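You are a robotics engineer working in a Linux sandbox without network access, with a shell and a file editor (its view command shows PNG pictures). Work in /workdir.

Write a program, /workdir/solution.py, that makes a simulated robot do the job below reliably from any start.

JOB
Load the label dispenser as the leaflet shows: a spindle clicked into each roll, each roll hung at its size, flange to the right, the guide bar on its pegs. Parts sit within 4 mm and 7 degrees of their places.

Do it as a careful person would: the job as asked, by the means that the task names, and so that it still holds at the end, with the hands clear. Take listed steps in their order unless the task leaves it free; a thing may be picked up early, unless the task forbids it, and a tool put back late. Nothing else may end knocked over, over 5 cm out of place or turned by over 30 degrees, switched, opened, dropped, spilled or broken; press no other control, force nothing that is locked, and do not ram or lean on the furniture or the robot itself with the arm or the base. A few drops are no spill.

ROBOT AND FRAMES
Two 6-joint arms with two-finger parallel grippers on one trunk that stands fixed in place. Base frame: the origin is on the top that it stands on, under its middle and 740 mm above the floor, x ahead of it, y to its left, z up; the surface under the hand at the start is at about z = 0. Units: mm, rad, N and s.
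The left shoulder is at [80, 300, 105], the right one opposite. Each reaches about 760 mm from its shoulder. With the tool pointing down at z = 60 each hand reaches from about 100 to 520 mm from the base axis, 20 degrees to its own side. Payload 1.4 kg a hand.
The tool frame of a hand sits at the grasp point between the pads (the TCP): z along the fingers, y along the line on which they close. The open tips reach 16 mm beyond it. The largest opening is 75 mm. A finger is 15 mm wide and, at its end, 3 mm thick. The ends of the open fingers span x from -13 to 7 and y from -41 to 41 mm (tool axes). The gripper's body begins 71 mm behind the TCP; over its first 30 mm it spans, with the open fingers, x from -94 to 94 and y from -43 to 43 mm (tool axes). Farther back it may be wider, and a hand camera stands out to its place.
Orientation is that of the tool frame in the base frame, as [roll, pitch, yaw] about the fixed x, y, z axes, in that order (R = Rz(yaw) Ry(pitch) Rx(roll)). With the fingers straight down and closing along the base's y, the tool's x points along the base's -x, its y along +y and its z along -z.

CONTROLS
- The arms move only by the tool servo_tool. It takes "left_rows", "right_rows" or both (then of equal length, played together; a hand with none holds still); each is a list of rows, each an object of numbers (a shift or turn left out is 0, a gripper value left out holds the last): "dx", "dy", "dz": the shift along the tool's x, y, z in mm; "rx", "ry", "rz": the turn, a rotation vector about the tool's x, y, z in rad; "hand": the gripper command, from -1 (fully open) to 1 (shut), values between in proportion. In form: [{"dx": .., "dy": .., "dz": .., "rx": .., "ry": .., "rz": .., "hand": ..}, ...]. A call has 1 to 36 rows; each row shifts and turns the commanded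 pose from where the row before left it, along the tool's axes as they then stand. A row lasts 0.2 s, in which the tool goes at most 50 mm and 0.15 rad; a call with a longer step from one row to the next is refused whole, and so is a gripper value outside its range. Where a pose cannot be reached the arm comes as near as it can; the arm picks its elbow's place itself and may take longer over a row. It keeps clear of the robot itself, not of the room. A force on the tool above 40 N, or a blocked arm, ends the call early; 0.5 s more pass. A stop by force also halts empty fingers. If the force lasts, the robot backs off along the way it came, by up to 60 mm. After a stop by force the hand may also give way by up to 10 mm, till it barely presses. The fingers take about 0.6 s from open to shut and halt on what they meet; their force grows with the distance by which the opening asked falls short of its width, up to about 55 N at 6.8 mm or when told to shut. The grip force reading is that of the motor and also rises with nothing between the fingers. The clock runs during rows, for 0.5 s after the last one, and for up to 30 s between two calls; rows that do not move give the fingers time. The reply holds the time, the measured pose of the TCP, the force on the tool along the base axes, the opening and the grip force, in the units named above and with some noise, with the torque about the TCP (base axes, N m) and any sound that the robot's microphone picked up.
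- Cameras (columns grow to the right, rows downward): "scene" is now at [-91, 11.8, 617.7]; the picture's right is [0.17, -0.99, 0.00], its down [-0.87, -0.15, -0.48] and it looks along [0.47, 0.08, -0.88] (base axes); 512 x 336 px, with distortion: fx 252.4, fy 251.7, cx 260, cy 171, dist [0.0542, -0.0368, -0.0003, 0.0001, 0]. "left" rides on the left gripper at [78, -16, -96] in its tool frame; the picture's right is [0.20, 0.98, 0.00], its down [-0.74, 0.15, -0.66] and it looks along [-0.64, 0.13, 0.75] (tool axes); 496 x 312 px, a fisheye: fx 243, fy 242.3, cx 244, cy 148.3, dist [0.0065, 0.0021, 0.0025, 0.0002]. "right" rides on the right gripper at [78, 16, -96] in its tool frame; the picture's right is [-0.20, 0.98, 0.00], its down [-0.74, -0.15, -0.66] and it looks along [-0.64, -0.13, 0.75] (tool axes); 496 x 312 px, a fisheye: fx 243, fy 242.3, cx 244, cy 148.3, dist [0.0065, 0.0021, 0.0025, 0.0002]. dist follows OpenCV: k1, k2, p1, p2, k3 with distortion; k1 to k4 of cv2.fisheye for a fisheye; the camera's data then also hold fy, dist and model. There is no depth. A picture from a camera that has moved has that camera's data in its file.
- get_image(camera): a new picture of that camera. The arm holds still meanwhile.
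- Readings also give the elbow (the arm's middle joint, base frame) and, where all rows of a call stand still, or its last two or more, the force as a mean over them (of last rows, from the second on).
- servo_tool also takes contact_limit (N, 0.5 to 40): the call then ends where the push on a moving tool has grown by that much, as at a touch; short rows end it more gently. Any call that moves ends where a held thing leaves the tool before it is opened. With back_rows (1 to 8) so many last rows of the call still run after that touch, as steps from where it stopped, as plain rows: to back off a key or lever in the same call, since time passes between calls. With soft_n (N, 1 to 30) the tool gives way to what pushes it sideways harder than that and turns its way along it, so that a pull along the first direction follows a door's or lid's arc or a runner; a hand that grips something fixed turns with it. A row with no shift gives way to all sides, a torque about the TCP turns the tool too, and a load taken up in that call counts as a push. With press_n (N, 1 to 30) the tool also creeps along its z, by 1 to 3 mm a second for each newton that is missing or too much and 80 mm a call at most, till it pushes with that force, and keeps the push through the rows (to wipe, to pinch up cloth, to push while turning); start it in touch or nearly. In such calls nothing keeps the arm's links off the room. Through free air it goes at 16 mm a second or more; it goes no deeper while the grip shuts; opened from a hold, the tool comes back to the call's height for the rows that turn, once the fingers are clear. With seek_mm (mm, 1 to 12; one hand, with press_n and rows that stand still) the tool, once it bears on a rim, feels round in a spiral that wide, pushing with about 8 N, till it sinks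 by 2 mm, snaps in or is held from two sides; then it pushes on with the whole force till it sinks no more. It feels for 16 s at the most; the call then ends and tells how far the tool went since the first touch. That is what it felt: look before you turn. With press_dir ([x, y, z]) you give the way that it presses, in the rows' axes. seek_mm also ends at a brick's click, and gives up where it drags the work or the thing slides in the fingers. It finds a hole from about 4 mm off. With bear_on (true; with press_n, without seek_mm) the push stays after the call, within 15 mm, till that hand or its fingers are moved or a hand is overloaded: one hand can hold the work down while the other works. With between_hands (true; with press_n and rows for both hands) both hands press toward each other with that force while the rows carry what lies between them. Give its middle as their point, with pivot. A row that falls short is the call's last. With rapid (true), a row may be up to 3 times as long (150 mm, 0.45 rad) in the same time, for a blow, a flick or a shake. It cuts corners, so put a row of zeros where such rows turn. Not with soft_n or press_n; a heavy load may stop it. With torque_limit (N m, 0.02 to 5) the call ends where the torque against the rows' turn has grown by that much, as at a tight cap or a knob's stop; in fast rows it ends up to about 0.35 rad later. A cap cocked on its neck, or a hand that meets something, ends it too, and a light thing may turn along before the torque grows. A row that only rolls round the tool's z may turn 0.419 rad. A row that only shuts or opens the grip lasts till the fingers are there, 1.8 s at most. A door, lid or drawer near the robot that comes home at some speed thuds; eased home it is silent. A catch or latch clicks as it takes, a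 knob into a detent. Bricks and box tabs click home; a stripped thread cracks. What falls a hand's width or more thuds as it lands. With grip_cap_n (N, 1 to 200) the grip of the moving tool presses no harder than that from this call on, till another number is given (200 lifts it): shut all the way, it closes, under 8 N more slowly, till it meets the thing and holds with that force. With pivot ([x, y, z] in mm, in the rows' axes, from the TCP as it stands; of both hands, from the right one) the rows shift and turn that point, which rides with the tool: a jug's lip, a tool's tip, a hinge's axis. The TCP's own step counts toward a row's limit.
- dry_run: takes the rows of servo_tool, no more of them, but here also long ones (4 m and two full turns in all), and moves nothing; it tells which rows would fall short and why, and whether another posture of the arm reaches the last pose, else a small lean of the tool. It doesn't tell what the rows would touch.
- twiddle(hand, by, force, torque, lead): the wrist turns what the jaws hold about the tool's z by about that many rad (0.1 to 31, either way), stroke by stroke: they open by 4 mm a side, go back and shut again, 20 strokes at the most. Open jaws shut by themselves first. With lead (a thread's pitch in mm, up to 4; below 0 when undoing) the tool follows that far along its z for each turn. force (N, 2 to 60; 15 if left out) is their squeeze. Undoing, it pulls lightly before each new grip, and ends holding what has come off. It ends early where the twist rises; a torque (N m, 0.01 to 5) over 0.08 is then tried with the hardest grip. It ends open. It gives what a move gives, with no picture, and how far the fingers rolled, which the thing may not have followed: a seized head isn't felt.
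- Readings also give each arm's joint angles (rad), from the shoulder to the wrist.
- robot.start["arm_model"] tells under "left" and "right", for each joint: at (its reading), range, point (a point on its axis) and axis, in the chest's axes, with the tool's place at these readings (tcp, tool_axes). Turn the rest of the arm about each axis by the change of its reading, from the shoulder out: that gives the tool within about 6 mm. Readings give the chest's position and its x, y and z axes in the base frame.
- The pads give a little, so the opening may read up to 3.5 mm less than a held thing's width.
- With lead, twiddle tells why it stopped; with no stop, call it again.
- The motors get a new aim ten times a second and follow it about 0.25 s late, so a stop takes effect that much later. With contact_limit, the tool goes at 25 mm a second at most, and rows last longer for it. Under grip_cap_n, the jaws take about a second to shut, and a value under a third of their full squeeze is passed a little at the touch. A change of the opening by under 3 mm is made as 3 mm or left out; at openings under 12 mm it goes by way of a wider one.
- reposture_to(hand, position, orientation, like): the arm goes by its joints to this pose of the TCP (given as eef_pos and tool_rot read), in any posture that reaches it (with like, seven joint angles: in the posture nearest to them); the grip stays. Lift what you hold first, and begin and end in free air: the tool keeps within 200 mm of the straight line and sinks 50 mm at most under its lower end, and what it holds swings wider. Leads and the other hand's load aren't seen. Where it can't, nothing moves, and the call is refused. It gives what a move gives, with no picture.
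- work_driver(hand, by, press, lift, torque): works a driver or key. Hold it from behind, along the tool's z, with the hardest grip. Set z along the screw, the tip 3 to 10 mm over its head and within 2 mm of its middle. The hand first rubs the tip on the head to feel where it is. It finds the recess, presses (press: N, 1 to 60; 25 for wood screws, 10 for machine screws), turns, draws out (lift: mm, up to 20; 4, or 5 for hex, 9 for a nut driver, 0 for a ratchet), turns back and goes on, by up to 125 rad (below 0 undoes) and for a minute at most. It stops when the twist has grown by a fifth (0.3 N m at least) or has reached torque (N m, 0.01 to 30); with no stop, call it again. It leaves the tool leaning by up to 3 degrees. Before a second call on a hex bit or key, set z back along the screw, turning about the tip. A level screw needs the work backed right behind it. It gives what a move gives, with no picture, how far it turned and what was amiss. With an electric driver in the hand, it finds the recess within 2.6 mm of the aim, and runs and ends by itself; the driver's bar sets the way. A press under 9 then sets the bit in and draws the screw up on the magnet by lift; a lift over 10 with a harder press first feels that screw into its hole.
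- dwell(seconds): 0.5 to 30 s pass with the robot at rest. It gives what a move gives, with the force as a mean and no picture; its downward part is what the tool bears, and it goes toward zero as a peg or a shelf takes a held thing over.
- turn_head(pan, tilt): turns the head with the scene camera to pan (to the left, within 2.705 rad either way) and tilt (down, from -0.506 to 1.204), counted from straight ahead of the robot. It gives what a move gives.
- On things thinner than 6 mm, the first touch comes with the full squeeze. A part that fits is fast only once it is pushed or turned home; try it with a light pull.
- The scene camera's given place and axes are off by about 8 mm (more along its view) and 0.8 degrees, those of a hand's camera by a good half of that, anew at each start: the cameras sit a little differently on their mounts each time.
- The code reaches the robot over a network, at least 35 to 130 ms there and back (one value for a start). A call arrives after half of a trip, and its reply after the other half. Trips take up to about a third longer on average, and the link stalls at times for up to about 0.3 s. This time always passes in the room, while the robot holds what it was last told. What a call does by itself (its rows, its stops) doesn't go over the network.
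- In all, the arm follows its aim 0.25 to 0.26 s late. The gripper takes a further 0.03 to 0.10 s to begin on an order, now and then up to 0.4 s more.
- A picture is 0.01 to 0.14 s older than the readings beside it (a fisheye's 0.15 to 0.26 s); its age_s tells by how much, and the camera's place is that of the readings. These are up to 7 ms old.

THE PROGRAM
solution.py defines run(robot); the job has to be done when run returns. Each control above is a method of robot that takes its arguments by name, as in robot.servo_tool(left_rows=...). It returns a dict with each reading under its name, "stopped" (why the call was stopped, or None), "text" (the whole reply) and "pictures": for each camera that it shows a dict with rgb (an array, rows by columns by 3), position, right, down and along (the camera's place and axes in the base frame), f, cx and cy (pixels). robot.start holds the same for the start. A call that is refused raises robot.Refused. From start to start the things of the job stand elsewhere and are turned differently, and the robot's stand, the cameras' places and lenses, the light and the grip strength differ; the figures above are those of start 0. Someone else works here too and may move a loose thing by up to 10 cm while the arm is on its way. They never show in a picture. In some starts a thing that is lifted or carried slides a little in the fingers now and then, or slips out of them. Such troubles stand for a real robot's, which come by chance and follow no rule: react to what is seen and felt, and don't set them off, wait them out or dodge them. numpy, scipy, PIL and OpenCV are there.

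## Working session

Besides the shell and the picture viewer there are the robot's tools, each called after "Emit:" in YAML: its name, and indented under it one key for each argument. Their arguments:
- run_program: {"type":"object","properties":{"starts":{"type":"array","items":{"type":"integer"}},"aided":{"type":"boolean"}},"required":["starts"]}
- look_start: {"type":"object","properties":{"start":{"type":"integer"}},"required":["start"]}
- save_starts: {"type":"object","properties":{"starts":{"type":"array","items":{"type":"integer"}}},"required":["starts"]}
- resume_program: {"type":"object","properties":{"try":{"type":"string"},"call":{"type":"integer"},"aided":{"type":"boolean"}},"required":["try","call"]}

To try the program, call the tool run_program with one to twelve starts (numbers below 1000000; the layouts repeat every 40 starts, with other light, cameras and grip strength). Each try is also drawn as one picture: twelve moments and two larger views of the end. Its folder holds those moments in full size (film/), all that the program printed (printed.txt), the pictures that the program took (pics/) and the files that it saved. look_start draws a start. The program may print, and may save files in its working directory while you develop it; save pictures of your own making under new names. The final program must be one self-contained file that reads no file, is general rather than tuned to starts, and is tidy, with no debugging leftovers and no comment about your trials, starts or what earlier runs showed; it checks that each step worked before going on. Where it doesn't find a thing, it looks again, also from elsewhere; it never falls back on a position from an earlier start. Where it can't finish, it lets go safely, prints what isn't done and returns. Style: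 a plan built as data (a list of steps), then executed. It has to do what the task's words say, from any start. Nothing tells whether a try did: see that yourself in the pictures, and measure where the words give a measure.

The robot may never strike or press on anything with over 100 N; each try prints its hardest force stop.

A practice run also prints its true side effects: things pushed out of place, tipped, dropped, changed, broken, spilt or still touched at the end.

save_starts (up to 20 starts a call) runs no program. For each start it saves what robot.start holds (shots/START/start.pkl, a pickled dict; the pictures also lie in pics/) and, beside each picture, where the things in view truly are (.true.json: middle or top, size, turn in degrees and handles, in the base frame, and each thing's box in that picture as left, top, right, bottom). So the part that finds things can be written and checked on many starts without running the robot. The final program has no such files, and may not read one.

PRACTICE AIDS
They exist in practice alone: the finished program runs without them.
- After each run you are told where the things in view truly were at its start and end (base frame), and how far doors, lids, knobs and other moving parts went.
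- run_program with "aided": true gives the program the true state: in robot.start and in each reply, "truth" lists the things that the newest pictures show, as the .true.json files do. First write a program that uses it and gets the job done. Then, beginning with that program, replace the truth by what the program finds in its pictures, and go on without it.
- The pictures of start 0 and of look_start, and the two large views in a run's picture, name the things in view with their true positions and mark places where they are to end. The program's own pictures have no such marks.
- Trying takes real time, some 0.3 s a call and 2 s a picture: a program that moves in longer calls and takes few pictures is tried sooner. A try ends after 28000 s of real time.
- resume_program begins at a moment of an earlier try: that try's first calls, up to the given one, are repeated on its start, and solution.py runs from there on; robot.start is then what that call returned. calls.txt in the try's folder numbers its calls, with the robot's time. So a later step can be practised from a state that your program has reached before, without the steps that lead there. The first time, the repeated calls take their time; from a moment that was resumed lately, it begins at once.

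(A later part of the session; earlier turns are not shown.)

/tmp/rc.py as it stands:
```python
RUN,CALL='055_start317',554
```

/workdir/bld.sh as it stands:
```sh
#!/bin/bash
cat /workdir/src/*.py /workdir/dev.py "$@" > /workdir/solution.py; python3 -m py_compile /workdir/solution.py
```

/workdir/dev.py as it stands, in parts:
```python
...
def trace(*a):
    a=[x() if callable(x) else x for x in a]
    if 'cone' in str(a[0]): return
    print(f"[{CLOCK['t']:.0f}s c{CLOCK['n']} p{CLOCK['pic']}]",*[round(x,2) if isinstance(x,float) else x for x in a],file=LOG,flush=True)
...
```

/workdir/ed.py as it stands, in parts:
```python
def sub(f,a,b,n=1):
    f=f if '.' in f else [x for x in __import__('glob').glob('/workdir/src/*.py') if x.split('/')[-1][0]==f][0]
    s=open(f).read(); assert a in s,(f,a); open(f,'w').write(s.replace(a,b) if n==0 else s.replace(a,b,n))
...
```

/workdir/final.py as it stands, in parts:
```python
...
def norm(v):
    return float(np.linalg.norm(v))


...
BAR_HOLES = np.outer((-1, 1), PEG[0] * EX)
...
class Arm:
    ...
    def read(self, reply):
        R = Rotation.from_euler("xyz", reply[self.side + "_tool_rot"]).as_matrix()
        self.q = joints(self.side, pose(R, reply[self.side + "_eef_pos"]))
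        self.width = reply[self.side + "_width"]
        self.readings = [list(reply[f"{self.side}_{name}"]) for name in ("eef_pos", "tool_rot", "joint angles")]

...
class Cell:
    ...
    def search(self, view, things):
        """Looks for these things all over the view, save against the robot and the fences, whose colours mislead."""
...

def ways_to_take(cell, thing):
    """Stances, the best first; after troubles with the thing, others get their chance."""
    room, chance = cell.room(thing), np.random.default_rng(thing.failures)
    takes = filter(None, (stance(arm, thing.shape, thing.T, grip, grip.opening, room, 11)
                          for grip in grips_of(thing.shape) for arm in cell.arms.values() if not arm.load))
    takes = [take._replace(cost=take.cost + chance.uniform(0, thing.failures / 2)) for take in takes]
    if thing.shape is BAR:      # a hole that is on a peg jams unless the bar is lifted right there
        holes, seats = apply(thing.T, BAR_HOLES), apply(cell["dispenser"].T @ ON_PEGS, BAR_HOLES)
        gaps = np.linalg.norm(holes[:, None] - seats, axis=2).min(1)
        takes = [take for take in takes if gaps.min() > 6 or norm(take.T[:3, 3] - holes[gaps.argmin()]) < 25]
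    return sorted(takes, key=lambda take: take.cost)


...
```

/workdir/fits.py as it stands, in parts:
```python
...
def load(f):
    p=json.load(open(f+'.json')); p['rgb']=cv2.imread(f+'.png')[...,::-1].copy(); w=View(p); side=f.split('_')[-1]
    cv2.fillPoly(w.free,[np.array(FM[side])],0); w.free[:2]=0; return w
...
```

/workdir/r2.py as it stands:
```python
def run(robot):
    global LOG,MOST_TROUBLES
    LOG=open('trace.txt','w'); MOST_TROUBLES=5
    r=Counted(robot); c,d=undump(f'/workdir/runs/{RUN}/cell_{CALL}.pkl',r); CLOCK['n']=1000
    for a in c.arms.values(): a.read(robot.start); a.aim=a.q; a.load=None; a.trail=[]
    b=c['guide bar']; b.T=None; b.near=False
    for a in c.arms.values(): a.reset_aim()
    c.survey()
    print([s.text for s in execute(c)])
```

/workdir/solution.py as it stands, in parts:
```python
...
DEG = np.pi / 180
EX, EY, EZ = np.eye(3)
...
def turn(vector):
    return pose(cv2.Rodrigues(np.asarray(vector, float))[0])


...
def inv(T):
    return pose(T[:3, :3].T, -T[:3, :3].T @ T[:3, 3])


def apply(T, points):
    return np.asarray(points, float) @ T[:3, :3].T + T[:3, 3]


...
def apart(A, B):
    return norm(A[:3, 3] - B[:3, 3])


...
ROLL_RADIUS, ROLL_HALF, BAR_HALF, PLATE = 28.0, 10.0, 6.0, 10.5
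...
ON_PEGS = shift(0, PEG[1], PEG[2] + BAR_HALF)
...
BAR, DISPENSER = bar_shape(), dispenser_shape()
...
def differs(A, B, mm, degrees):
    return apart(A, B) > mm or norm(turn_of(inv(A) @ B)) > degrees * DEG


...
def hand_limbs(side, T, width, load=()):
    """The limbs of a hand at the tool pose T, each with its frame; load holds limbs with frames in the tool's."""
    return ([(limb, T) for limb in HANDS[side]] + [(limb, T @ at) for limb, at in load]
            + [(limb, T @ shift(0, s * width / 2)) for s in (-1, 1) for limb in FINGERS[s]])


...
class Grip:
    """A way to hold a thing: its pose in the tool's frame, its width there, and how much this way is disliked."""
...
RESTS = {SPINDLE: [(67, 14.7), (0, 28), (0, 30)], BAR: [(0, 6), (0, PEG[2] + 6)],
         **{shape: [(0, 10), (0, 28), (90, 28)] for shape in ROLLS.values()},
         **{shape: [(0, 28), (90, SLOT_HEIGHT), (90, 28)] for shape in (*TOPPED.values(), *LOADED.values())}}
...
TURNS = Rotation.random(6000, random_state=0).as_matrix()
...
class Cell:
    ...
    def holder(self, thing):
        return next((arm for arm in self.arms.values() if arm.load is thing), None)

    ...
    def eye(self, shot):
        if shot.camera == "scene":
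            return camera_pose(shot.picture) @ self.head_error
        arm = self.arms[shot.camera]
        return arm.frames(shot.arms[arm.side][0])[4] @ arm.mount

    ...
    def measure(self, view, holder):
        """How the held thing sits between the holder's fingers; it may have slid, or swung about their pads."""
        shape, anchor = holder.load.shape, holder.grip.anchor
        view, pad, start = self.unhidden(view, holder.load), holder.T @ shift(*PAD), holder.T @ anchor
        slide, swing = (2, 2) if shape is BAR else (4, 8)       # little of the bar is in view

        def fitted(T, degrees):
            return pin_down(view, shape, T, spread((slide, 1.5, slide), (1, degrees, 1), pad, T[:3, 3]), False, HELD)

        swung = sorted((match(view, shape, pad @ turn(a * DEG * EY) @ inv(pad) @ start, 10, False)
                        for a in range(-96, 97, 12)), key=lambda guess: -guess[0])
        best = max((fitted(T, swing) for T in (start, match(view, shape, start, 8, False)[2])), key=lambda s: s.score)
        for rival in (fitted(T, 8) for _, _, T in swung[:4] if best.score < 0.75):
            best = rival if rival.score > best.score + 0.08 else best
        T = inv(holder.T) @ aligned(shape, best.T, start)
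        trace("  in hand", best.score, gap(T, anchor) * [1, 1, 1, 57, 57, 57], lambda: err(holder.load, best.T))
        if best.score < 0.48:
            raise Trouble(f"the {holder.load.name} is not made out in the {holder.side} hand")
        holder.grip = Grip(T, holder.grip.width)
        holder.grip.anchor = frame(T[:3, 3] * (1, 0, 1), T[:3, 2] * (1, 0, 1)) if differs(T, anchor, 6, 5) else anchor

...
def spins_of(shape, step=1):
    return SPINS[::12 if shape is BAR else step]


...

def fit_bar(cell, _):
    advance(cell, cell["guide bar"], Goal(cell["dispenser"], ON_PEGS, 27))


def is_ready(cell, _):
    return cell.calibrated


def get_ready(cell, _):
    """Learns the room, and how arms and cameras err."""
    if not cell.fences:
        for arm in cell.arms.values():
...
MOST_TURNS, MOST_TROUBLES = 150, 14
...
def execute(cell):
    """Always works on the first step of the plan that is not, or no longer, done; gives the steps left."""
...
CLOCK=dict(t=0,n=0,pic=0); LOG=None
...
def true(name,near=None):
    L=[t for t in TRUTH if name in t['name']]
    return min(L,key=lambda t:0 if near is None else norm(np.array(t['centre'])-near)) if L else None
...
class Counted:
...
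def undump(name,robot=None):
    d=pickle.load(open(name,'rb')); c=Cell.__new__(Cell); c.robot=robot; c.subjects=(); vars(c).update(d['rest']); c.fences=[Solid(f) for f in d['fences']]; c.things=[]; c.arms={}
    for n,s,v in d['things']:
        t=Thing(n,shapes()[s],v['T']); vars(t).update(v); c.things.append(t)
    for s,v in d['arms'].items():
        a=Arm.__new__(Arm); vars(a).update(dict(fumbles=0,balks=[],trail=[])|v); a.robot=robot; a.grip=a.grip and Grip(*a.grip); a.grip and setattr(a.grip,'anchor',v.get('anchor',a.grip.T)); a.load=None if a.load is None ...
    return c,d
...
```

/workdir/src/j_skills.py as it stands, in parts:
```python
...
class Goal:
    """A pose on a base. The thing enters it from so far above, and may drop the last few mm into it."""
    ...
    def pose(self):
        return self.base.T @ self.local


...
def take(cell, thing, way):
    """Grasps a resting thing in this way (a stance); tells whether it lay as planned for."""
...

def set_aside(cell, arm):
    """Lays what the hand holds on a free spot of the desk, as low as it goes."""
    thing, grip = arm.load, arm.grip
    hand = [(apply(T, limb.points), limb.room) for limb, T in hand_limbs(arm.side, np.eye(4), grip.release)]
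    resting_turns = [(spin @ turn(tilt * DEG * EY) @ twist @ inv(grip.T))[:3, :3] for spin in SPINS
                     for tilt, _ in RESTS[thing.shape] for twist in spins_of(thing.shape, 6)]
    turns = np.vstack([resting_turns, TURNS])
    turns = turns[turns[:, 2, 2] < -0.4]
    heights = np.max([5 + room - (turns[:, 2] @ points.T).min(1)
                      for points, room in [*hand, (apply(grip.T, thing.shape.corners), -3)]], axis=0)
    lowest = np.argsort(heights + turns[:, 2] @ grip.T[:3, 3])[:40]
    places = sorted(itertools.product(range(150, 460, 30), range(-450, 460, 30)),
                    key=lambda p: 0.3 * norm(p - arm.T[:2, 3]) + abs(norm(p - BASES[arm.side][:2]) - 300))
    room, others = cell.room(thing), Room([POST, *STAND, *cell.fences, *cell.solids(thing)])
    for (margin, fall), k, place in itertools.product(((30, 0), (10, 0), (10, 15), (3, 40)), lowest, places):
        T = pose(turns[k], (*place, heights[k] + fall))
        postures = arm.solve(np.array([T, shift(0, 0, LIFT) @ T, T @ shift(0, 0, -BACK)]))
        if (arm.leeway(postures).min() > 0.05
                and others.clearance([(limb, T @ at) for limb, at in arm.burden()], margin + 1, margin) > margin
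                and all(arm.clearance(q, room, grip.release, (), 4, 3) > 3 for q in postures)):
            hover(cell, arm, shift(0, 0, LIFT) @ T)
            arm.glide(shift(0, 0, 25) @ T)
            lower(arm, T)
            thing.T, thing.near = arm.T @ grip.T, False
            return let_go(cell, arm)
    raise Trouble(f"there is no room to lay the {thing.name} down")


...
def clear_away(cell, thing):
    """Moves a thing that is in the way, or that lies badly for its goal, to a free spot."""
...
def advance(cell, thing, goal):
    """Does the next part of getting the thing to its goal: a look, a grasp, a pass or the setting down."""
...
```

```bash
cd /workdir && python3 - <<'EOF'
import glob,re,collections
w=[];sw=[];zs=[]
for f in glob.glob('runs/0[345]*/trace.txt'):
    L=open(f).read().split('\n'); bar=False
    for i,l in enumerate(L):
        if '==' in l: bar='guide bar' in l
        if bar and ' shut ' in l: w.append(float(l.split()[-1]))
        if bar and 'in hand' in l:
            v=re.search(r'in hand \S+ \[(.*?)\]',l).group(1).split(); sw.append((round(abs(float(v[4]))),f.split('/')[1]))
        m=re.search(r'sight guide bar (\S+) \[(.*?)\] \d+ err \[(.*?)\] t(\d+)',l)
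        if m:
            z=float(m.group(2).split()[2]); e=float(m.group(3).split()[2])
            if abs(z-e-6)<1: zs.append(round(z))
print(sorted(collections.Counter(w).items()))
print(sorted(collections.Counter(s for s,_ in sw).items())); print([x for x in sw if x[0]>6])
print(sorted(collections.Counter(zs).items()))
EOF
```

```text
[(0.0, 2), (12.4, 1), (12.8, 2), (12.9, 1), (13.0, 8), (13.1, 12), (13.2, 28), (13.3, 39), (13.4, 5)]
[(0, 218), (1, 65), (2, 10), (25, 1)]
[(25, '058_start317')]
[(3, 3), (5, 31), (6, 196), (7, 14), (9, 1), (11, 2)]
```

```bash
cd /workdir && cat > /tmp/e.py <<'EOF'
from ed import *
import re
s=open('/workdir/src/j_skills.py').read()
a=s.index('def set_aside(cell, arm):'); b=s.index('    places = sorted(itertools.product(range(150')
s=s[:a]+'''def holds_bar_on_side(arm):
    """The bar is wider than it is high."""
    return arm.load.shape is BAR and arm.width < 2 * BAR_HALF


def ways_to_lay(arm):
    """Turns and heights of the tool that bring what it holds lowest; a bar on its side is leant so that it topples."""
    shape, grip = arm.load.shape, arm.grip
    if holds_bar_on_side(arm):
        rests, turns = [turn(roll * DEG * EX) for roll in (-55, 55)], []
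    else:
        rests, turns = [turn(tilt * DEG * EY) for tilt, _ in RESTS[shape]], list(TURNS)
    turns += [(spin @ rest @ twist @ inv(grip.T))[:3, :3]
              for spin in SPINS for rest in rests for twist in spins_of(shape, 6)]
    turns = np.array([R for R in turns if R[2, 2] < -0.39])
    parts = [(apply(T, limb.points), limb.room + 5) for limb, T in hand_limbs(arm.side, np.eye(4), grip.release)]
    parts.append((apply(grip.T, shape.corners), 2))
    heights = np.max([room - (turns[:, 2] @ points.T).min(1) for points, room in parts], axis=0)
    return [(turns[k], heights[k]) for k in np.argsort(heights + turns[:, 2] @ grip.T[:3, 3])[:60]]


def set_aside(cell, arm):
    """Lays what the hand holds on a free spot of the desk, as low as it goes."""
    thing, grip, ways = arm.load, arm.grip, ways_to_lay(arm)
'''+s[b:]
s=s.replace('''    for (margin, fall), k, place in itertools.product(((30, 0), (10, 0), (10, 15), (3, 40)), lowest, places):
        T = pose(turns[k], (*place, heights[k] + fall))
''','''    for (margin, fall), (R, height), place in itertools.product(((30, 0), (10, 0), (10, 15), (3, 40)), ways, places):
        T = pose(R, (*place, height + fall))
''')
open('/workdir/src/j_skills.py','w').write(s)
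sub('k','''def fit_bar(cell, _):
    advance(cell, cell["guide bar"], Goal(cell["dispenser"], ON_PEGS, 27))
''','''def fit_bar(cell, _):
    """A bar that leans or is on its side is first laid flat: its slope cannot be seen well enough in the hand."""
    bar = cell["guide bar"]
    holder, cell.subjects = cell.holder(bar), (bar,)
    if holder and holds_bar_on_side(holder):
        set_aside(cell, holder)
    elif not holder and bar.near and bar.T[2, 3] > BAR_HALF + 7:
        clear_away(cell, bar)
    else:
        advance(cell, bar, Goal(cell["dispenser"], ON_PEGS, 27))
''')
sub('g','''        holder.grip = Grip(T, holder.grip.width)
''','''        if shape is BAR and differs(T, anchor, np.inf, 6):      # to be laid down and taken anew
            holder.fumbles += 2
        holder.grip = Grip(T, holder.grip.width)
''')
EOF
PYTHONPATH=/workdir python3 /tmp/e.py; ./bld.sh /tmp/rc.py r2.py; cp solution.py /tmp/sol317.py
cat > r3.py <<'EOF'
def run(robot):
    global LOG,MOST_TROUBLES,holds_bar_on_side
    LOG=open('trace.txt','w'); MOST_TROUBLES=5
    r=Counted(robot); c,d=undump(f'/workdir/runs/{RUN}/cell_{CALL}.pkl',r); CLOCK['n']=CALL
    for a in c.arms.values(): a.read(robot.start)
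    real=holds_bar_on_side; holds_bar_on_side=lambda arm: True
    b=c['guide bar']; old=b.T
    while apart(b.T,old)<30: clear_away(c,b)
    holds_bar_on_side=real; trace('tipped',true('bar'))
    print([s.text for s in execute(c)])
EOF
```

```text
(no output)
```

Emit:
resume_program:
  try: "054_start317"
  call: 548
  aided: true

```text
start 317: the program ran to its end; ended at 1283 s after 185 calls; force stops 0; side effects: none; picture: runs/059_start317/film.png
truly, at the start (base frame, mm): dispenser base middle [254.0, -45.0, 32.0], turned -89.0 degrees; label roll middle [297.0, 219.0, 10.0], turned -76.0 degrees; label roll middle [430.0, 72.0, 10.0], turned -100.0 degrees; label roll middle [217.0, 228.0, 10.0], turned 76.0 degrees; guide bar middle [139.0, -12.0, 6.0], turned -100.0 degrees; roll spindle middle [208.0, -258.0, 28.0], turned 99.0 degrees; roll spindle middle [287.0, -245.0, 28.0], turned 99.0 degrees; roll spindle middle [366.0, -232.0, 28.0], turned 99.0 degrees; cone holder middle [400.0, -422.0, 21.0], turned -90.0 degrees; spindle block middle [287.0, -245.0, 9.0], turned -81.0 degrees; cone holder middle [315.0, -422.0, 21.0], turned -90.0 degrees; loading block middle [310.0, 155.0, 9.0], turned -90.0 degrees; cone holder middle [230.0, -422.0, 21.0], turned -90.0 degrees; cone dish middle [399.0, -505.0, 6.0], turned -90.0 degrees; cone dish middle [307.0, -505.0, 6.0], turned -90.0 degrees; label dispenser leaflet middle [574.0, -50.0, 133.0], turned -90.0 degrees
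truly, at the end (base frame, mm): dispenser base middle [254.0, -45.0, 32.0], turned -89.0 degrees; label roll middle [266.0, 29.0, 52.0], turned -179.0 degrees; label roll middle [267.0, -43.0, 52.0], turned 1.0 degrees; label roll middle [268.0, -115.0, 52.0], turned 1.0 degrees; guide bar middle [226.0, -45.0, 21.0], turned 91.0 degrees; roll spindle middle [268.0, -117.0, 52.0], turned -179.0 degrees; roll spindle middle [267.0, -44.0, 52.0], turned -179.0 degrees; roll spindle middle [266.0, 27.0, 52.0], turned -179.0 degrees
put the guide bar on its pegs: the guide bar is not between the fingers
put the guide bar on its pegs: the guide bar is not between the fingers
put the guide bar on its pegs: the guide bar is not between the fingers
put the guide bar on its pegs: the right arm has no free way
[]
```

```bash
cd /workdir && grep -v -e "cone" -e " lower " -e follow -e "==" -e " roll " -e dispenser -e glide runs/059_start317/trace.txt | cut -c1-140 | head -40; echo "RUN,CALL='055_start319',528" > /tmp/rc.py; ./bld.sh /tmp/rc.py r3.py
```

```text
[925s c1007 p1007]   sight guide bar 0.86 [190.34   4.24  21.27] 0 err [ 1.3  9.2 -4.7] t10
[938s c1012 p1012]   sight guide bar 0.81 [192.19   5.13  21.42] 0 err [ 3.2 10.1 -4.6] t10
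[951s c1022 p1012]   shut left 0.0
[954s c1024 p1012] TROUBLE the guide bar is not between the fingers
[965s c1031 p1031]   sight guide bar 0.83 [192.48  -5.43  20.68] 0 err [ 1.5  0.6 -5.3] t10
[973s c1034 p1034]   sight guide bar 0.83 [189.77  -0.27  20.53] 0 err [-1.2  5.7 -5.5] t10
[985s c1038 p1038]   sight guide bar 0.83 [194.18   2.99  20.31] 0 err [ 3.2  9.  -5.7] t10
[988s c1040 p1040]   sight guide bar 0.84 [194.23   2.84  19.94] 0 err [ 3.2  8.8 -6.1] t10
[994s c1045 p1040]   shut left 0.0
[998s c1047 p1040] TROUBLE the guide bar is not between the fingers
[1009s c1054 p1054]   sight guide bar 0.82 [194.74  -6.22  20.68] 0 err [ 1.7  0.8 -5.3] t10
[1016s c1057 p1057]   sight guide bar 0.83 [169.76 -54.25  20.66] 0 err [-23.2 -47.2  -5.3] t10
[1028s c1062 p1062]   sight guide bar 0.8 [192.48  -5.64   6.11] 0 err [ -0.5   1.4 -19.9] t10
[1028s c1062 p1062] guide bar take L w14z6t-30x-110 tilt30 c3.8
[1039s c1066 p1066]   sight guide bar 0.47 [188.66 -10.89  22.64] 0 err [-4.3 -3.9 -3.4] t10
[1050s c1070 p1070]   sight guide bar 0.8 [192.78   0.03  20.17] 0 err [-0.2  7.  -5.8] t10
[1058s c1073 p1073]   sight guide bar 0.82 [195.05   1.08  20.64] 0 err [ 2.   8.1 -5.4] t10
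[1067s c1080 p1073]   shut left 0.0
[1070s c1082 p1073] TROUBLE the guide bar is not between the fingers
[1086s c1090 p1090]   sight guide bar 0.89 [194.33  -1.62  20.74] 0 err [ 1.3  5.4 -5.3] t10
[1094s c1093 p1093]   sight guide bar 0.84 [195.88   2.08  20.18] 0 err [ 2.9  9.1 -5.8] t10
[1101s c1099 p1093]   shut left 12.8
[1106s c1103 p1103]   in hand 0.83 [ 0.12  0.83 -1.   -1.54  1.55  0.96] err [ 6.1  9.7 -6.2] t10
[1125s c1113 p1113]   clings? 0.88 0.7
[1138s c1118 p1118]   sight guide bar 0.89 [ 53.   -87.17   5.63] 0 err [-2.   0.8 -0.4] t0
[1138s c1118 p1118] guide bar take R w14z4t20x111 tilt20 c2.8
[1151s c1122 p1122]   sight guide bar 0.9 [ 53.37 -89.73   5.39] 0 err [-1.6 -1.7 -0.6] t0
[1158s c1127 p1122]   shut right 13.2
[1163s c1131 p1131]   in hand 0.86 [ 0.88  1.33  1.41  0.59 -0.37  0.81] err [-0.2 -2.3 -0. ] t0
[1163s c1131 p1131] guide bar put R w14z4t20x112 tilt20 c2.4
[1163s c1131 p1131] TROUBLE the right arm has no free way
[1190s c1142 p1142] guide bar put R w14z4t20x112 tilt20 c2.4
[1203s c1146 p1146]   in hand 0.88 [ 0.23  0.2   1.97  1.03 -0.57  0.52] err [-0.1 -1.  -1.2] t1
[1209s c1152 p1152]   in hand 0.87 [ 0.51  0.    1.8   1.07 -0.64  0.39] err [-0.6 -0.6 -0.8] t1
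[1217s c1158 p1152]    peck [0. 0. 0.] -2.46
[1220s c1159 p1152]    swept (0, np.float64(0.010278494805347786)) [-0.61 -1.02  6.84]
[1223s c1160 p1152]    swept (1.6, np.float64(0.40464693679024716)) [ 0.28 -0.23  9.49]
[1228s c1161 p1152]    swept (-1.6, np.float64(-0.4843212514066606)) [-0.74 -0.36  9.61]
[1236s c1167 p1167]   clings? 0.9 0.77
[1239s c1170 p1170]   sight guide bar 0.91 [227.23 -46.41  21.44] 0 err [ 1.2 -1.4  0.4] t0
```

Emit:
resume_program:
  try: "055_start319"
  call: 528
  aided: true

```text
start 319: the program ran to its end; ended at 959 s after 93 calls; force stops 0; side effects: none; picture: runs/060_start319/film.png
truly, at the start (base frame, mm): dispenser base middle [288.0, 50.0, 32.0], turned -90.0 degrees; label roll middle [278.0, 335.0, 10.0], turned -24.0 degrees; label roll middle [401.0, 286.0, 28.0], turned -107.0 degrees; label roll middle [218.0, 227.0, 28.0], turned -21.0 degrees; guide bar middle [147.0, 63.0, 6.0], turned -114.0 degrees; roll spindle middle [260.0, -216.0, 28.0], turned 107.0 degrees; roll spindle middle [336.0, -193.0, 28.0], turned 107.0 degrees; roll spindle middle [416.0, -62.0, 15.0], turned 18.0 degrees; cone holder middle [400.0, -322.0, 21.0], turned -90.0 degrees; cone holder middle [315.0, -322.0, 21.0], turned -90.0 degrees; loading block middle [310.0, 255.0, 9.0], turned -90.0 degrees; cone dish middle [399.0, -405.0, 6.0], turned -90.0 degrees; spindle block middle [336.0, -193.0, 9.0], turned -73.0 degrees; cone dish middle [307.0, -405.0, 6.0], turned -90.0 degrees; cone holder middle [230.0, -322.0, 21.0], turned -90.0 degrees; cone dish middle [215.0, -405.0, 6.0], turned -90.0 degrees
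truly, at the end (base frame, mm): dispenser base middle [287.0, 50.0, 32.0], turned -90.0 degrees; label roll middle [300.0, 124.0, 52.0], turned 180.0 degrees; label roll middle [300.0, 52.0, 52.0], turned 0.0 degrees; label roll middle [300.0, -20.0, 52.0], turned 0.0 degrees; guide bar middle [260.0, 50.0, 21.0], turned -90.0 degrees; roll spindle middle [300.0, -22.0, 52.0], turned 0.0 degrees; roll spindle middle [300.0, 51.0, 52.0], turned 0.0 degrees; roll spindle middle [300.0, 123.0, 52.0], turned 180.0 degrees
[]
```

```bash
cd /workdir && grep -v -e "cone" -e " lower " -e follow -e "==" -e " roll " -e dispenser -e glide runs/060_start319/trace.txt | cut -c1-200 | head -40
```

```text
[804s c532 p532]   sight guide bar 0.87 [146.42  64.28   6.27] 0 err [-0.6  1.3  0.3] t0
[814s c540 p532]   shut left 13.3
[819s c544 p544]   in hand 0.84 [ 0.09  0.32 -1.22 -0.35  0.53  0.27] err [-0.1  1.9  0.5] t0
[838s c553 p553]   clings? 0.78 0.69
[840s c554 p553] tipped {'name': 'guide bar', 'centre': [255.0, 406.0, 6.0], 'size': [236.0, 14.0, 12.0], 'yaw': 180.0, 'tilt': 0, 'foot_top_z': [0.0, 12.0]}
[844s c557 p557]   sight guide bar 0.83 [250.76 408.59   6.04] 0 err [-4.2  2.6  0. ] t0
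[844s c557 p557] guide bar take L w14z3t10x110 tilt10 c2.7
[850s c561 p561]   sight guide bar 0.89 [253.25 406.62   6.76] 0 err [-1.7  0.6  0.8] t0
[860s c570 p561]   shut left 13.3
[865s c574 p574]   in hand 0.82 [-0.   -0.01 -0.79 -0.14  0.23  0.04] err [-1.3  1.6  1.7] t0
[865s c574 p574] guide bar put L w14z3t10x110 tilt10 c3.0
[872s c577 p577]   in hand 0.89 [-1.17  0.79  1.63 -1.92 -0.49 -0.08] err [-1.8  2.2 -5.4] t0
[876s c581 p581]   in hand 0.9 [-1.2   0.75  1.69 -1.89 -0.53 -0.13] err [-1.8  1.5 -4.3] t2
[886s c590 p581]    peck [0. 0. 0.] -3.37
[889s c591 p581]    swept (0, np.float64(-0.035571398289546155)) [-1.56  0.58  7.38]
[891s c592 p581]    swept (1.6, np.float64(0.4448728061319239)) [-1.36  1.18  7.51]
[896s c593 p581]    swept (-1.6, np.float64(-0.27557292210516343)) [0.43 2.05 6.31]
[902s c599 p599]   clings? 0.92 0.77
[906s c602 p602]   sight guide bar 0.89 [260.53  53.63  20.34] 0 err [ 0.5  3.6 -0.7] t0
[919s c608 p608]   sight guide bar 0.91 [259.61  51.84  20.4 ] 0 err [-0.4  1.8 -0.6] t0
[943s c616 p616]   end 117.0 [ -2.13 141.97 248.32]
[954s c620 p620]   end 118.5 [ 34.24 -26.09 195.32]
```

```bash
cd /workdir && cat > /tmp/e.py <<'EOF'
from ed import *
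sub('j','''        T = pose(R, (*place, height + fall))
''','''        T = pose(R, (*(place - R[:2] @ grip.T[:3, 3]), height + fall))
''')
sub('i','''    if thing.shape is BAR:      # a hole that is on a peg jams unless the bar is lifted right there
        holes, seats = apply(thing.T, BAR_HOLES), apply(cell["dispenser"].T @ ON_PEGS, BAR_HOLES)
        gaps = np.linalg.norm(holes[:, None] - seats, axis=2).min(1)
        takes = [take for take in takes if gaps.min() > 6 or norm(take.T[:3, 3] - holes[gaps.argmin()]) < 25]
    return sorted(takes, key=lambda take: take.cost)
''','''    if thing.shape is BAR and is_raised(thing):
        holes, seats = apply(thing.T, BAR_HOLES), apply(cell["dispenser"].T @ ON_PEGS, BAR_HOLES)
        gaps = np.linalg.norm(holes[:, None] - seats, axis=2).min(1)
        if gaps.min() < 6:      # a hole that is on a peg jams unless the bar is lifted right there
            takes = [take for take in takes if norm(take.T[:3, 3] - holes[gaps.argmin()]) < 25]
        else:                   # it may slope either way, so only its middle's height is sure
            takes = [take._replace(cost=take.cost + apart(take.T, thing.T) / 20) for take in takes]
    return sorted(takes, key=lambda take: take.cost)
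''')
sub('i','''def ways_to_take(cell, thing):
''','''def is_raised(bar):
    return bar.T[2, 3] > BAR_HALF + 7


def ways_to_take(cell, thing):
''')
sub('k','bar.near and bar.T[2, 3] > BAR_HALF + 7:','bar.near and is_raised(bar):')
EOF
PYTHONPATH=/workdir python3 /tmp/e.py
python3 - <<'EOF'
s=open('/workdir/src/j_skills.py').read()
f=s[s.index('def ways_to_lay'):s.index('def set_aside')].replace('def ways_to_lay','def steep').replace('(-55, 55)','(-80, 80)').replace('-0.39','-0.1').replace('holds_bar_on_side(arm)','True')
r=open('/workdir/r3.py').read().replace('holds_bar_on_side=lambda arm: True','holds_bar_on_side=steep').replace('holds_bar_on_side','ways_to_lay')
open('/workdir/r4.py','w').write(f+r)
EOF
./bld.sh /tmp/rc.py r4.py
```

```text
(no output)
```

Emit:
resume_program:
  try: "055_start319"
  call: 528
  aided: true

```text
start 319: the program ran to its end; ended at 1080 s after 150 calls; force stops 0; side effects: none; picture: runs/061_start319/film.png
truly, at the start (base frame, mm): dispenser base middle [288.0, 50.0, 32.0], turned -90.0 degrees; label roll middle [278.0, 335.0, 10.0], turned -24.0 degrees; label roll middle [401.0, 286.0, 28.0], turned -107.0 degrees; label roll middle [218.0, 227.0, 28.0], turned -21.0 degrees; guide bar middle [147.0, 63.0, 6.0], turned -114.0 degrees; roll spindle middle [260.0, -216.0, 28.0], turned 107.0 degrees; roll spindle middle [336.0, -193.0, 28.0], turned 107.0 degrees; roll spindle middle [416.0, -62.0, 15.0], turned 18.0 degrees; cone holder middle [400.0, -322.0, 21.0], turned -90.0 degrees; cone holder middle [315.0, -322.0, 21.0], turned -90.0 degrees; loading block middle [310.0, 255.0, 9.0], turned -90.0 degrees; cone dish middle [399.0, -405.0, 6.0], turned -90.0 degrees; spindle block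 middle [336.0, -193.0, 9.0], turned -73.0 degrees; cone dish middle [307.0, -405.0, 6.0], turned -90.0 degrees; cone holder middle [230.0, -322.0, 21.0], turned -90.0 degrees; cone dish middle [215.0, -405.0, 6.0], turned -90.0 degrees
truly, at the end (base frame, mm): dispenser base middle [287.0, 50.0, 32.0], turned -90.0 degrees; label roll middle [300.0, 124.0, 52.0], turned 180.0 degrees; label roll middle [300.0, 52.0, 52.0], turned 0.0 degrees; label roll middle [300.0, -20.0, 52.0], turned 0.0 degrees; guide bar middle [260.0, 50.0, 21.0], turned -90.0 degrees; roll spindle middle [300.0, -22.0, 52.0], turned 0.0 degrees; roll spindle middle [300.0, 51.0, 52.0], turned 0.0 degrees; roll spindle middle [300.0, 123.0, 52.0], turned 180.0 degrees
put the guide bar on its pegs: the guide bar is not where it was
put the guide bar on its pegs: the left arm has no free way
[]
```

```bash
cd /workdir && grep -v -e "cone" -e " lower " -e follow -e "==" -e " roll " -e dispenser -e glide runs/061_start319/trace.txt | cut -c1-200 | head -32; echo "RUN,CALL='055_start317',554" > /tmp/rc.py; ./bld.sh /tmp/rc.py r2.py
```

```text
[804s c532 p532]   sight guide bar 0.88 [146.17  64.61   5.7 ] 0 err [-0.8  1.6 -0.3] t0
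[813s c539 p532]   shut left 13.3
[818s c543 p543]   in hand 0.8 [ 0.21  0.11 -1.65 -0.66  0.74  0.11] err [-0.2  1.   0.9] t0
[836s c549 p543]     ODD ["left hand out of reach, approached as far as the arm can: row 2 (row 2: the arm would meet the robot's body; short by 3.0 mm and 0.0 rad)"]
[842s c554 p554]   clings? 0.36 0.43
[844s c555 p554] tipped {'name': 'guide bar', 'centre': [192.0, -214.0, 41.0], 'size': [236.0, 14.0, 12.0], 'yaw': -46.0, 'tilt': 83, 'foot_top_z': [0.0, 82.0]}
[855s c559 p559]   sight guide bar 0.0 [ 179.06 -243.37   47.75] 79 err [-153.9  -35.4   22.7] t90
[855s c559 p559] TROUBLE the guide bar is not where it was
[882s c572 p572]   sight spindle block 0.9 [ 336.83 -193.96    0.51] 0 err [0.8 0.  0.5] t0
[882s c572 p572]   sight guide bar 0.71 [ 340.01 -191.95   20.45] 0 err [ 7.  16.  -4.6] t90
[890s c576 p576]   sight spindle block 0.88 [ 335.46 -193.51    0.74] 0 err [-0.5  0.5  0.7] t0
[890s c576 p576]   sight guide bar 0.81 [ 336.9  -196.36   16.76] 0 err [ 3.9 11.6 -8.2] t90
[894s c579 p579]   sight spindle block 0.85 [ 336.91 -194.16    0.71] 0 err [ 0.9 -0.2  0.7] t0
[894s c579 p579]   sight guide bar 0.78 [ 336.19 -205.32   10.4 ] 0 err [  3.2   2.7 -14.6] t90
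[894s c579 p579] guide bar take L w14z4t20x111 tilt20 c1.5
[906s c584 p584]   sight guide bar 0.75 [ 330.08 -205.18   10.41] 0 err [ -2.9   2.8 -14.6] t90
[906s c584 p584] guide bar take L w14z4t20x111 tilt20 c1.9
[909s c587 p587]   sight guide bar 0.76 [ 330.53 -204.51    9.17] 0 err [ -2.5   3.5 -15.8] t90
[916s c593 p587]   shut left 11.0
[921s c597 p597]   in hand 0.75 [-0.65  2.08 -1.12  0.23  0.16 -0.22] err [ -3.5   4.8 -15.9] t89
[921s c597 p597] TROUBLE the left arm has no free way
[956s c613 p613]   clings? 0.38 0.36
[970s c618 p618]   sight guide bar 0.86 [149.84 439.47   5.96] 0 err [-0.2  1.5 -0. ] t0
[970s c618 p618] guide bar take L w14z3t10x110 tilt10 c2.6
[982s c623 p623]   sight guide bar 0.88 [148.1  438.67   6.06] 0 err [-1.9  0.7  0.1] t0
[990s c629 p623]   shut left 13.3
[994s c633 p633]   in hand 0.86 [-0.53 -0.11 -2.54 -1.16  0.88 -0.25] err [-0.6  0.4  2.6] t0
[994s c633 p633] guide bar put L w14z3t9x109 tilt10 c4.0
[1006s c637 p637]   in hand 0.89 [-1.37  0.78  0.78 -1.96 -0.75 -0.18] err [-0.9  2.8 -5.6] t1
[1011s c642 p642]   in hand 0.9 [-1.67  0.83  0.75 -1.95 -0.41 -0.18] err [-1.1  3.  -5.3] t2
[1021s c651 p642]    peck [0. 0. 0.] -0.97
[1024s c652 p642]    swept (0, np.float64(-0.31375156340204463)) [-1.46  1.03  7.06]
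```

Emit:
resume_program:
  try: "054_start317"
  call: 548
  aided: true

```text
start 317: the program ran to its end; ended at 1285 s after 217 calls; force stops 0; side effects: none; picture: runs/062_start317/film.png
truly, at the start (base frame, mm): dispenser base middle [254.0, -45.0, 32.0], turned -89.0 degrees; label roll middle [297.0, 219.0, 10.0], turned -76.0 degrees; label roll middle [430.0, 72.0, 10.0], turned -100.0 degrees; label roll middle [217.0, 228.0, 10.0], turned 76.0 degrees; guide bar middle [139.0, -12.0, 6.0], turned -100.0 degrees; roll spindle middle [208.0, -258.0, 28.0], turned 99.0 degrees; roll spindle middle [287.0, -245.0, 28.0], turned 99.0 degrees; roll spindle middle [366.0, -232.0, 28.0], turned 99.0 degrees; cone holder middle [400.0, -422.0, 21.0], turned -90.0 degrees; spindle block middle [287.0, -245.0, 9.0], turned -81.0 degrees; cone holder middle [315.0, -422.0, 21.0], turned -90.0 degrees; loading block middle [310.0, 155.0, 9.0], turned -90.0 degrees; cone holder middle [230.0, -422.0, 21.0], turned -90.0 degrees; cone dish middle [399.0, -505.0, 6.0], turned -90.0 degrees; cone dish middle [307.0, -505.0, 6.0], turned -90.0 degrees; label dispenser leaflet middle [574.0, -50.0, 133.0], turned -90.0 degrees
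truly, at the end (base frame, mm): dispenser base middle [330.0, -125.0, 32.0], turned -154.0 degrees; label roll middle [402.0, -105.0, 52.0], turned 116.0 degrees; label roll middle [338.0, -136.0, 52.0], turned -64.0 degrees; label roll middle [273.0, -167.0, 52.0], turned -64.0 degrees; guide bar middle [355.0, -54.0, 18.0], turned 105.0 degrees; roll spindle middle [272.0, -167.0, 52.0], turned 116.0 degrees; roll spindle middle [337.0, -137.0, 52.0], turned 116.0 degrees; roll spindle middle [400.0, -105.0, 52.0], turned 116.0 degrees
put the guide bar on its pegs: the right hand is held back
put the guide bar on its pegs: the dispenser is not where it was
put the guide bar on its pegs: the dispenser is not where it was
put the guide bar on its pegs: the dispenser is not where it was
put the guide bar on its pegs: the dispenser is not where it was
put the guide bar on its pegs: the dispenser is not where it was
['put the guide bar on its pegs', 'check the work, with the hands clear']
```

```bash
cd /workdir && grep -v -e "cone" -e " lower " -e follow -e "==" -e " roll " -e dispenser -e glide runs/062_start317/trace.txt | cut -c1-140 | head -24
```

```text
[925s c1007 p1007]   sight guide bar 0.86 [190.52   4.56  21.59] 0 err [ 1.5  9.6 -4.4] t10
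[938s c1012 p1012]   sight guide bar 0.83 [193.61   5.39  19.66] 1 err [ 4.6 10.4 -6.3] t10
[945s c1017 p1012]   shut left 13.2
[950s c1021 p1021]   in hand 0.83 [-0.87  0.7  -3.37  0.07  3.1   1.05] err [ 5.2  9.8 -4.4] t10
[967s c1031 p1031]   clings? 0.89 0.6
[972s c1035 p1035]   sight guide bar 0.89 [371.12 271.01   6.43] 0 err [1.1 2.  0.4] t0
[972s c1035 p1035] guide bar take L w14z6t-30x-110 tilt30 c2.8
[978s c1039 p1039]   sight guide bar 0.86 [370.78 270.93   7.59] 1 err [0.8 1.9 1.6] t0
[985s c1044 p1039]   shut left 13.6
[991s c1048 p1048]   in hand 0.9 [-1.65  0.98 -1.8  -0.21 -0.18 -0.36] err [1.1 2.7 1.3] t1
[991s c1048 p1048] guide bar put L w14z4t-30x-111 tilt30 c4.1
[998s c1051 p1051]   in hand 0.89 [-0.47 -0.55  1.36  0.23  1.41  0.39] err [-2.1 -0.2  1.6] t3
[1004s c1057 p1057]   in hand 0.75 [-2.77  3.   -1.78 -0.82 -0.63 -1.08] err [ 4.1 -0.1  6.7] t1
[1020s c1070 p1057]    peck [0. 0. 0.] 6.9
[1030s c1077 p1057]    peck [ 0.03 -2.5   0.  ] 6.86
[1041s c1084 p1057]    peck [-0.03  2.5  -0.  ] 6.85
[1051s c1091 p1057]    peck [ 2.19 -1.22 -0.01] 7.04
[1063s c1099 p1057]    peck [-2.19  1.22  0.01] -1.73
[1067s c1100 p1057]    swept (0, np.float64(0.031930045502931166)) [ 0.48 -1.14  9.89]
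[1069s c1101 p1057]    swept (1.6, np.float64(1.0574753767695486)) [ 0.14 -1.56 10.36]
[1074s c1102 p1057]    swept (-1.6, np.float64(-1.4332407203073987)) [1.37 0.34 8.37]
[1078s c1103 p1057]    swept (1.6, np.float64(-0.8083644939050537)) [-0.26 -0.69  8.51]
[1085s c1109 p1109]   clings? 0.78 0.72
[1089s c1112 p1112]   sight guide bar 0.73 [222.17 -44.72  20.94] 1 err [ 1.2  0.3 -0.1] t0
```

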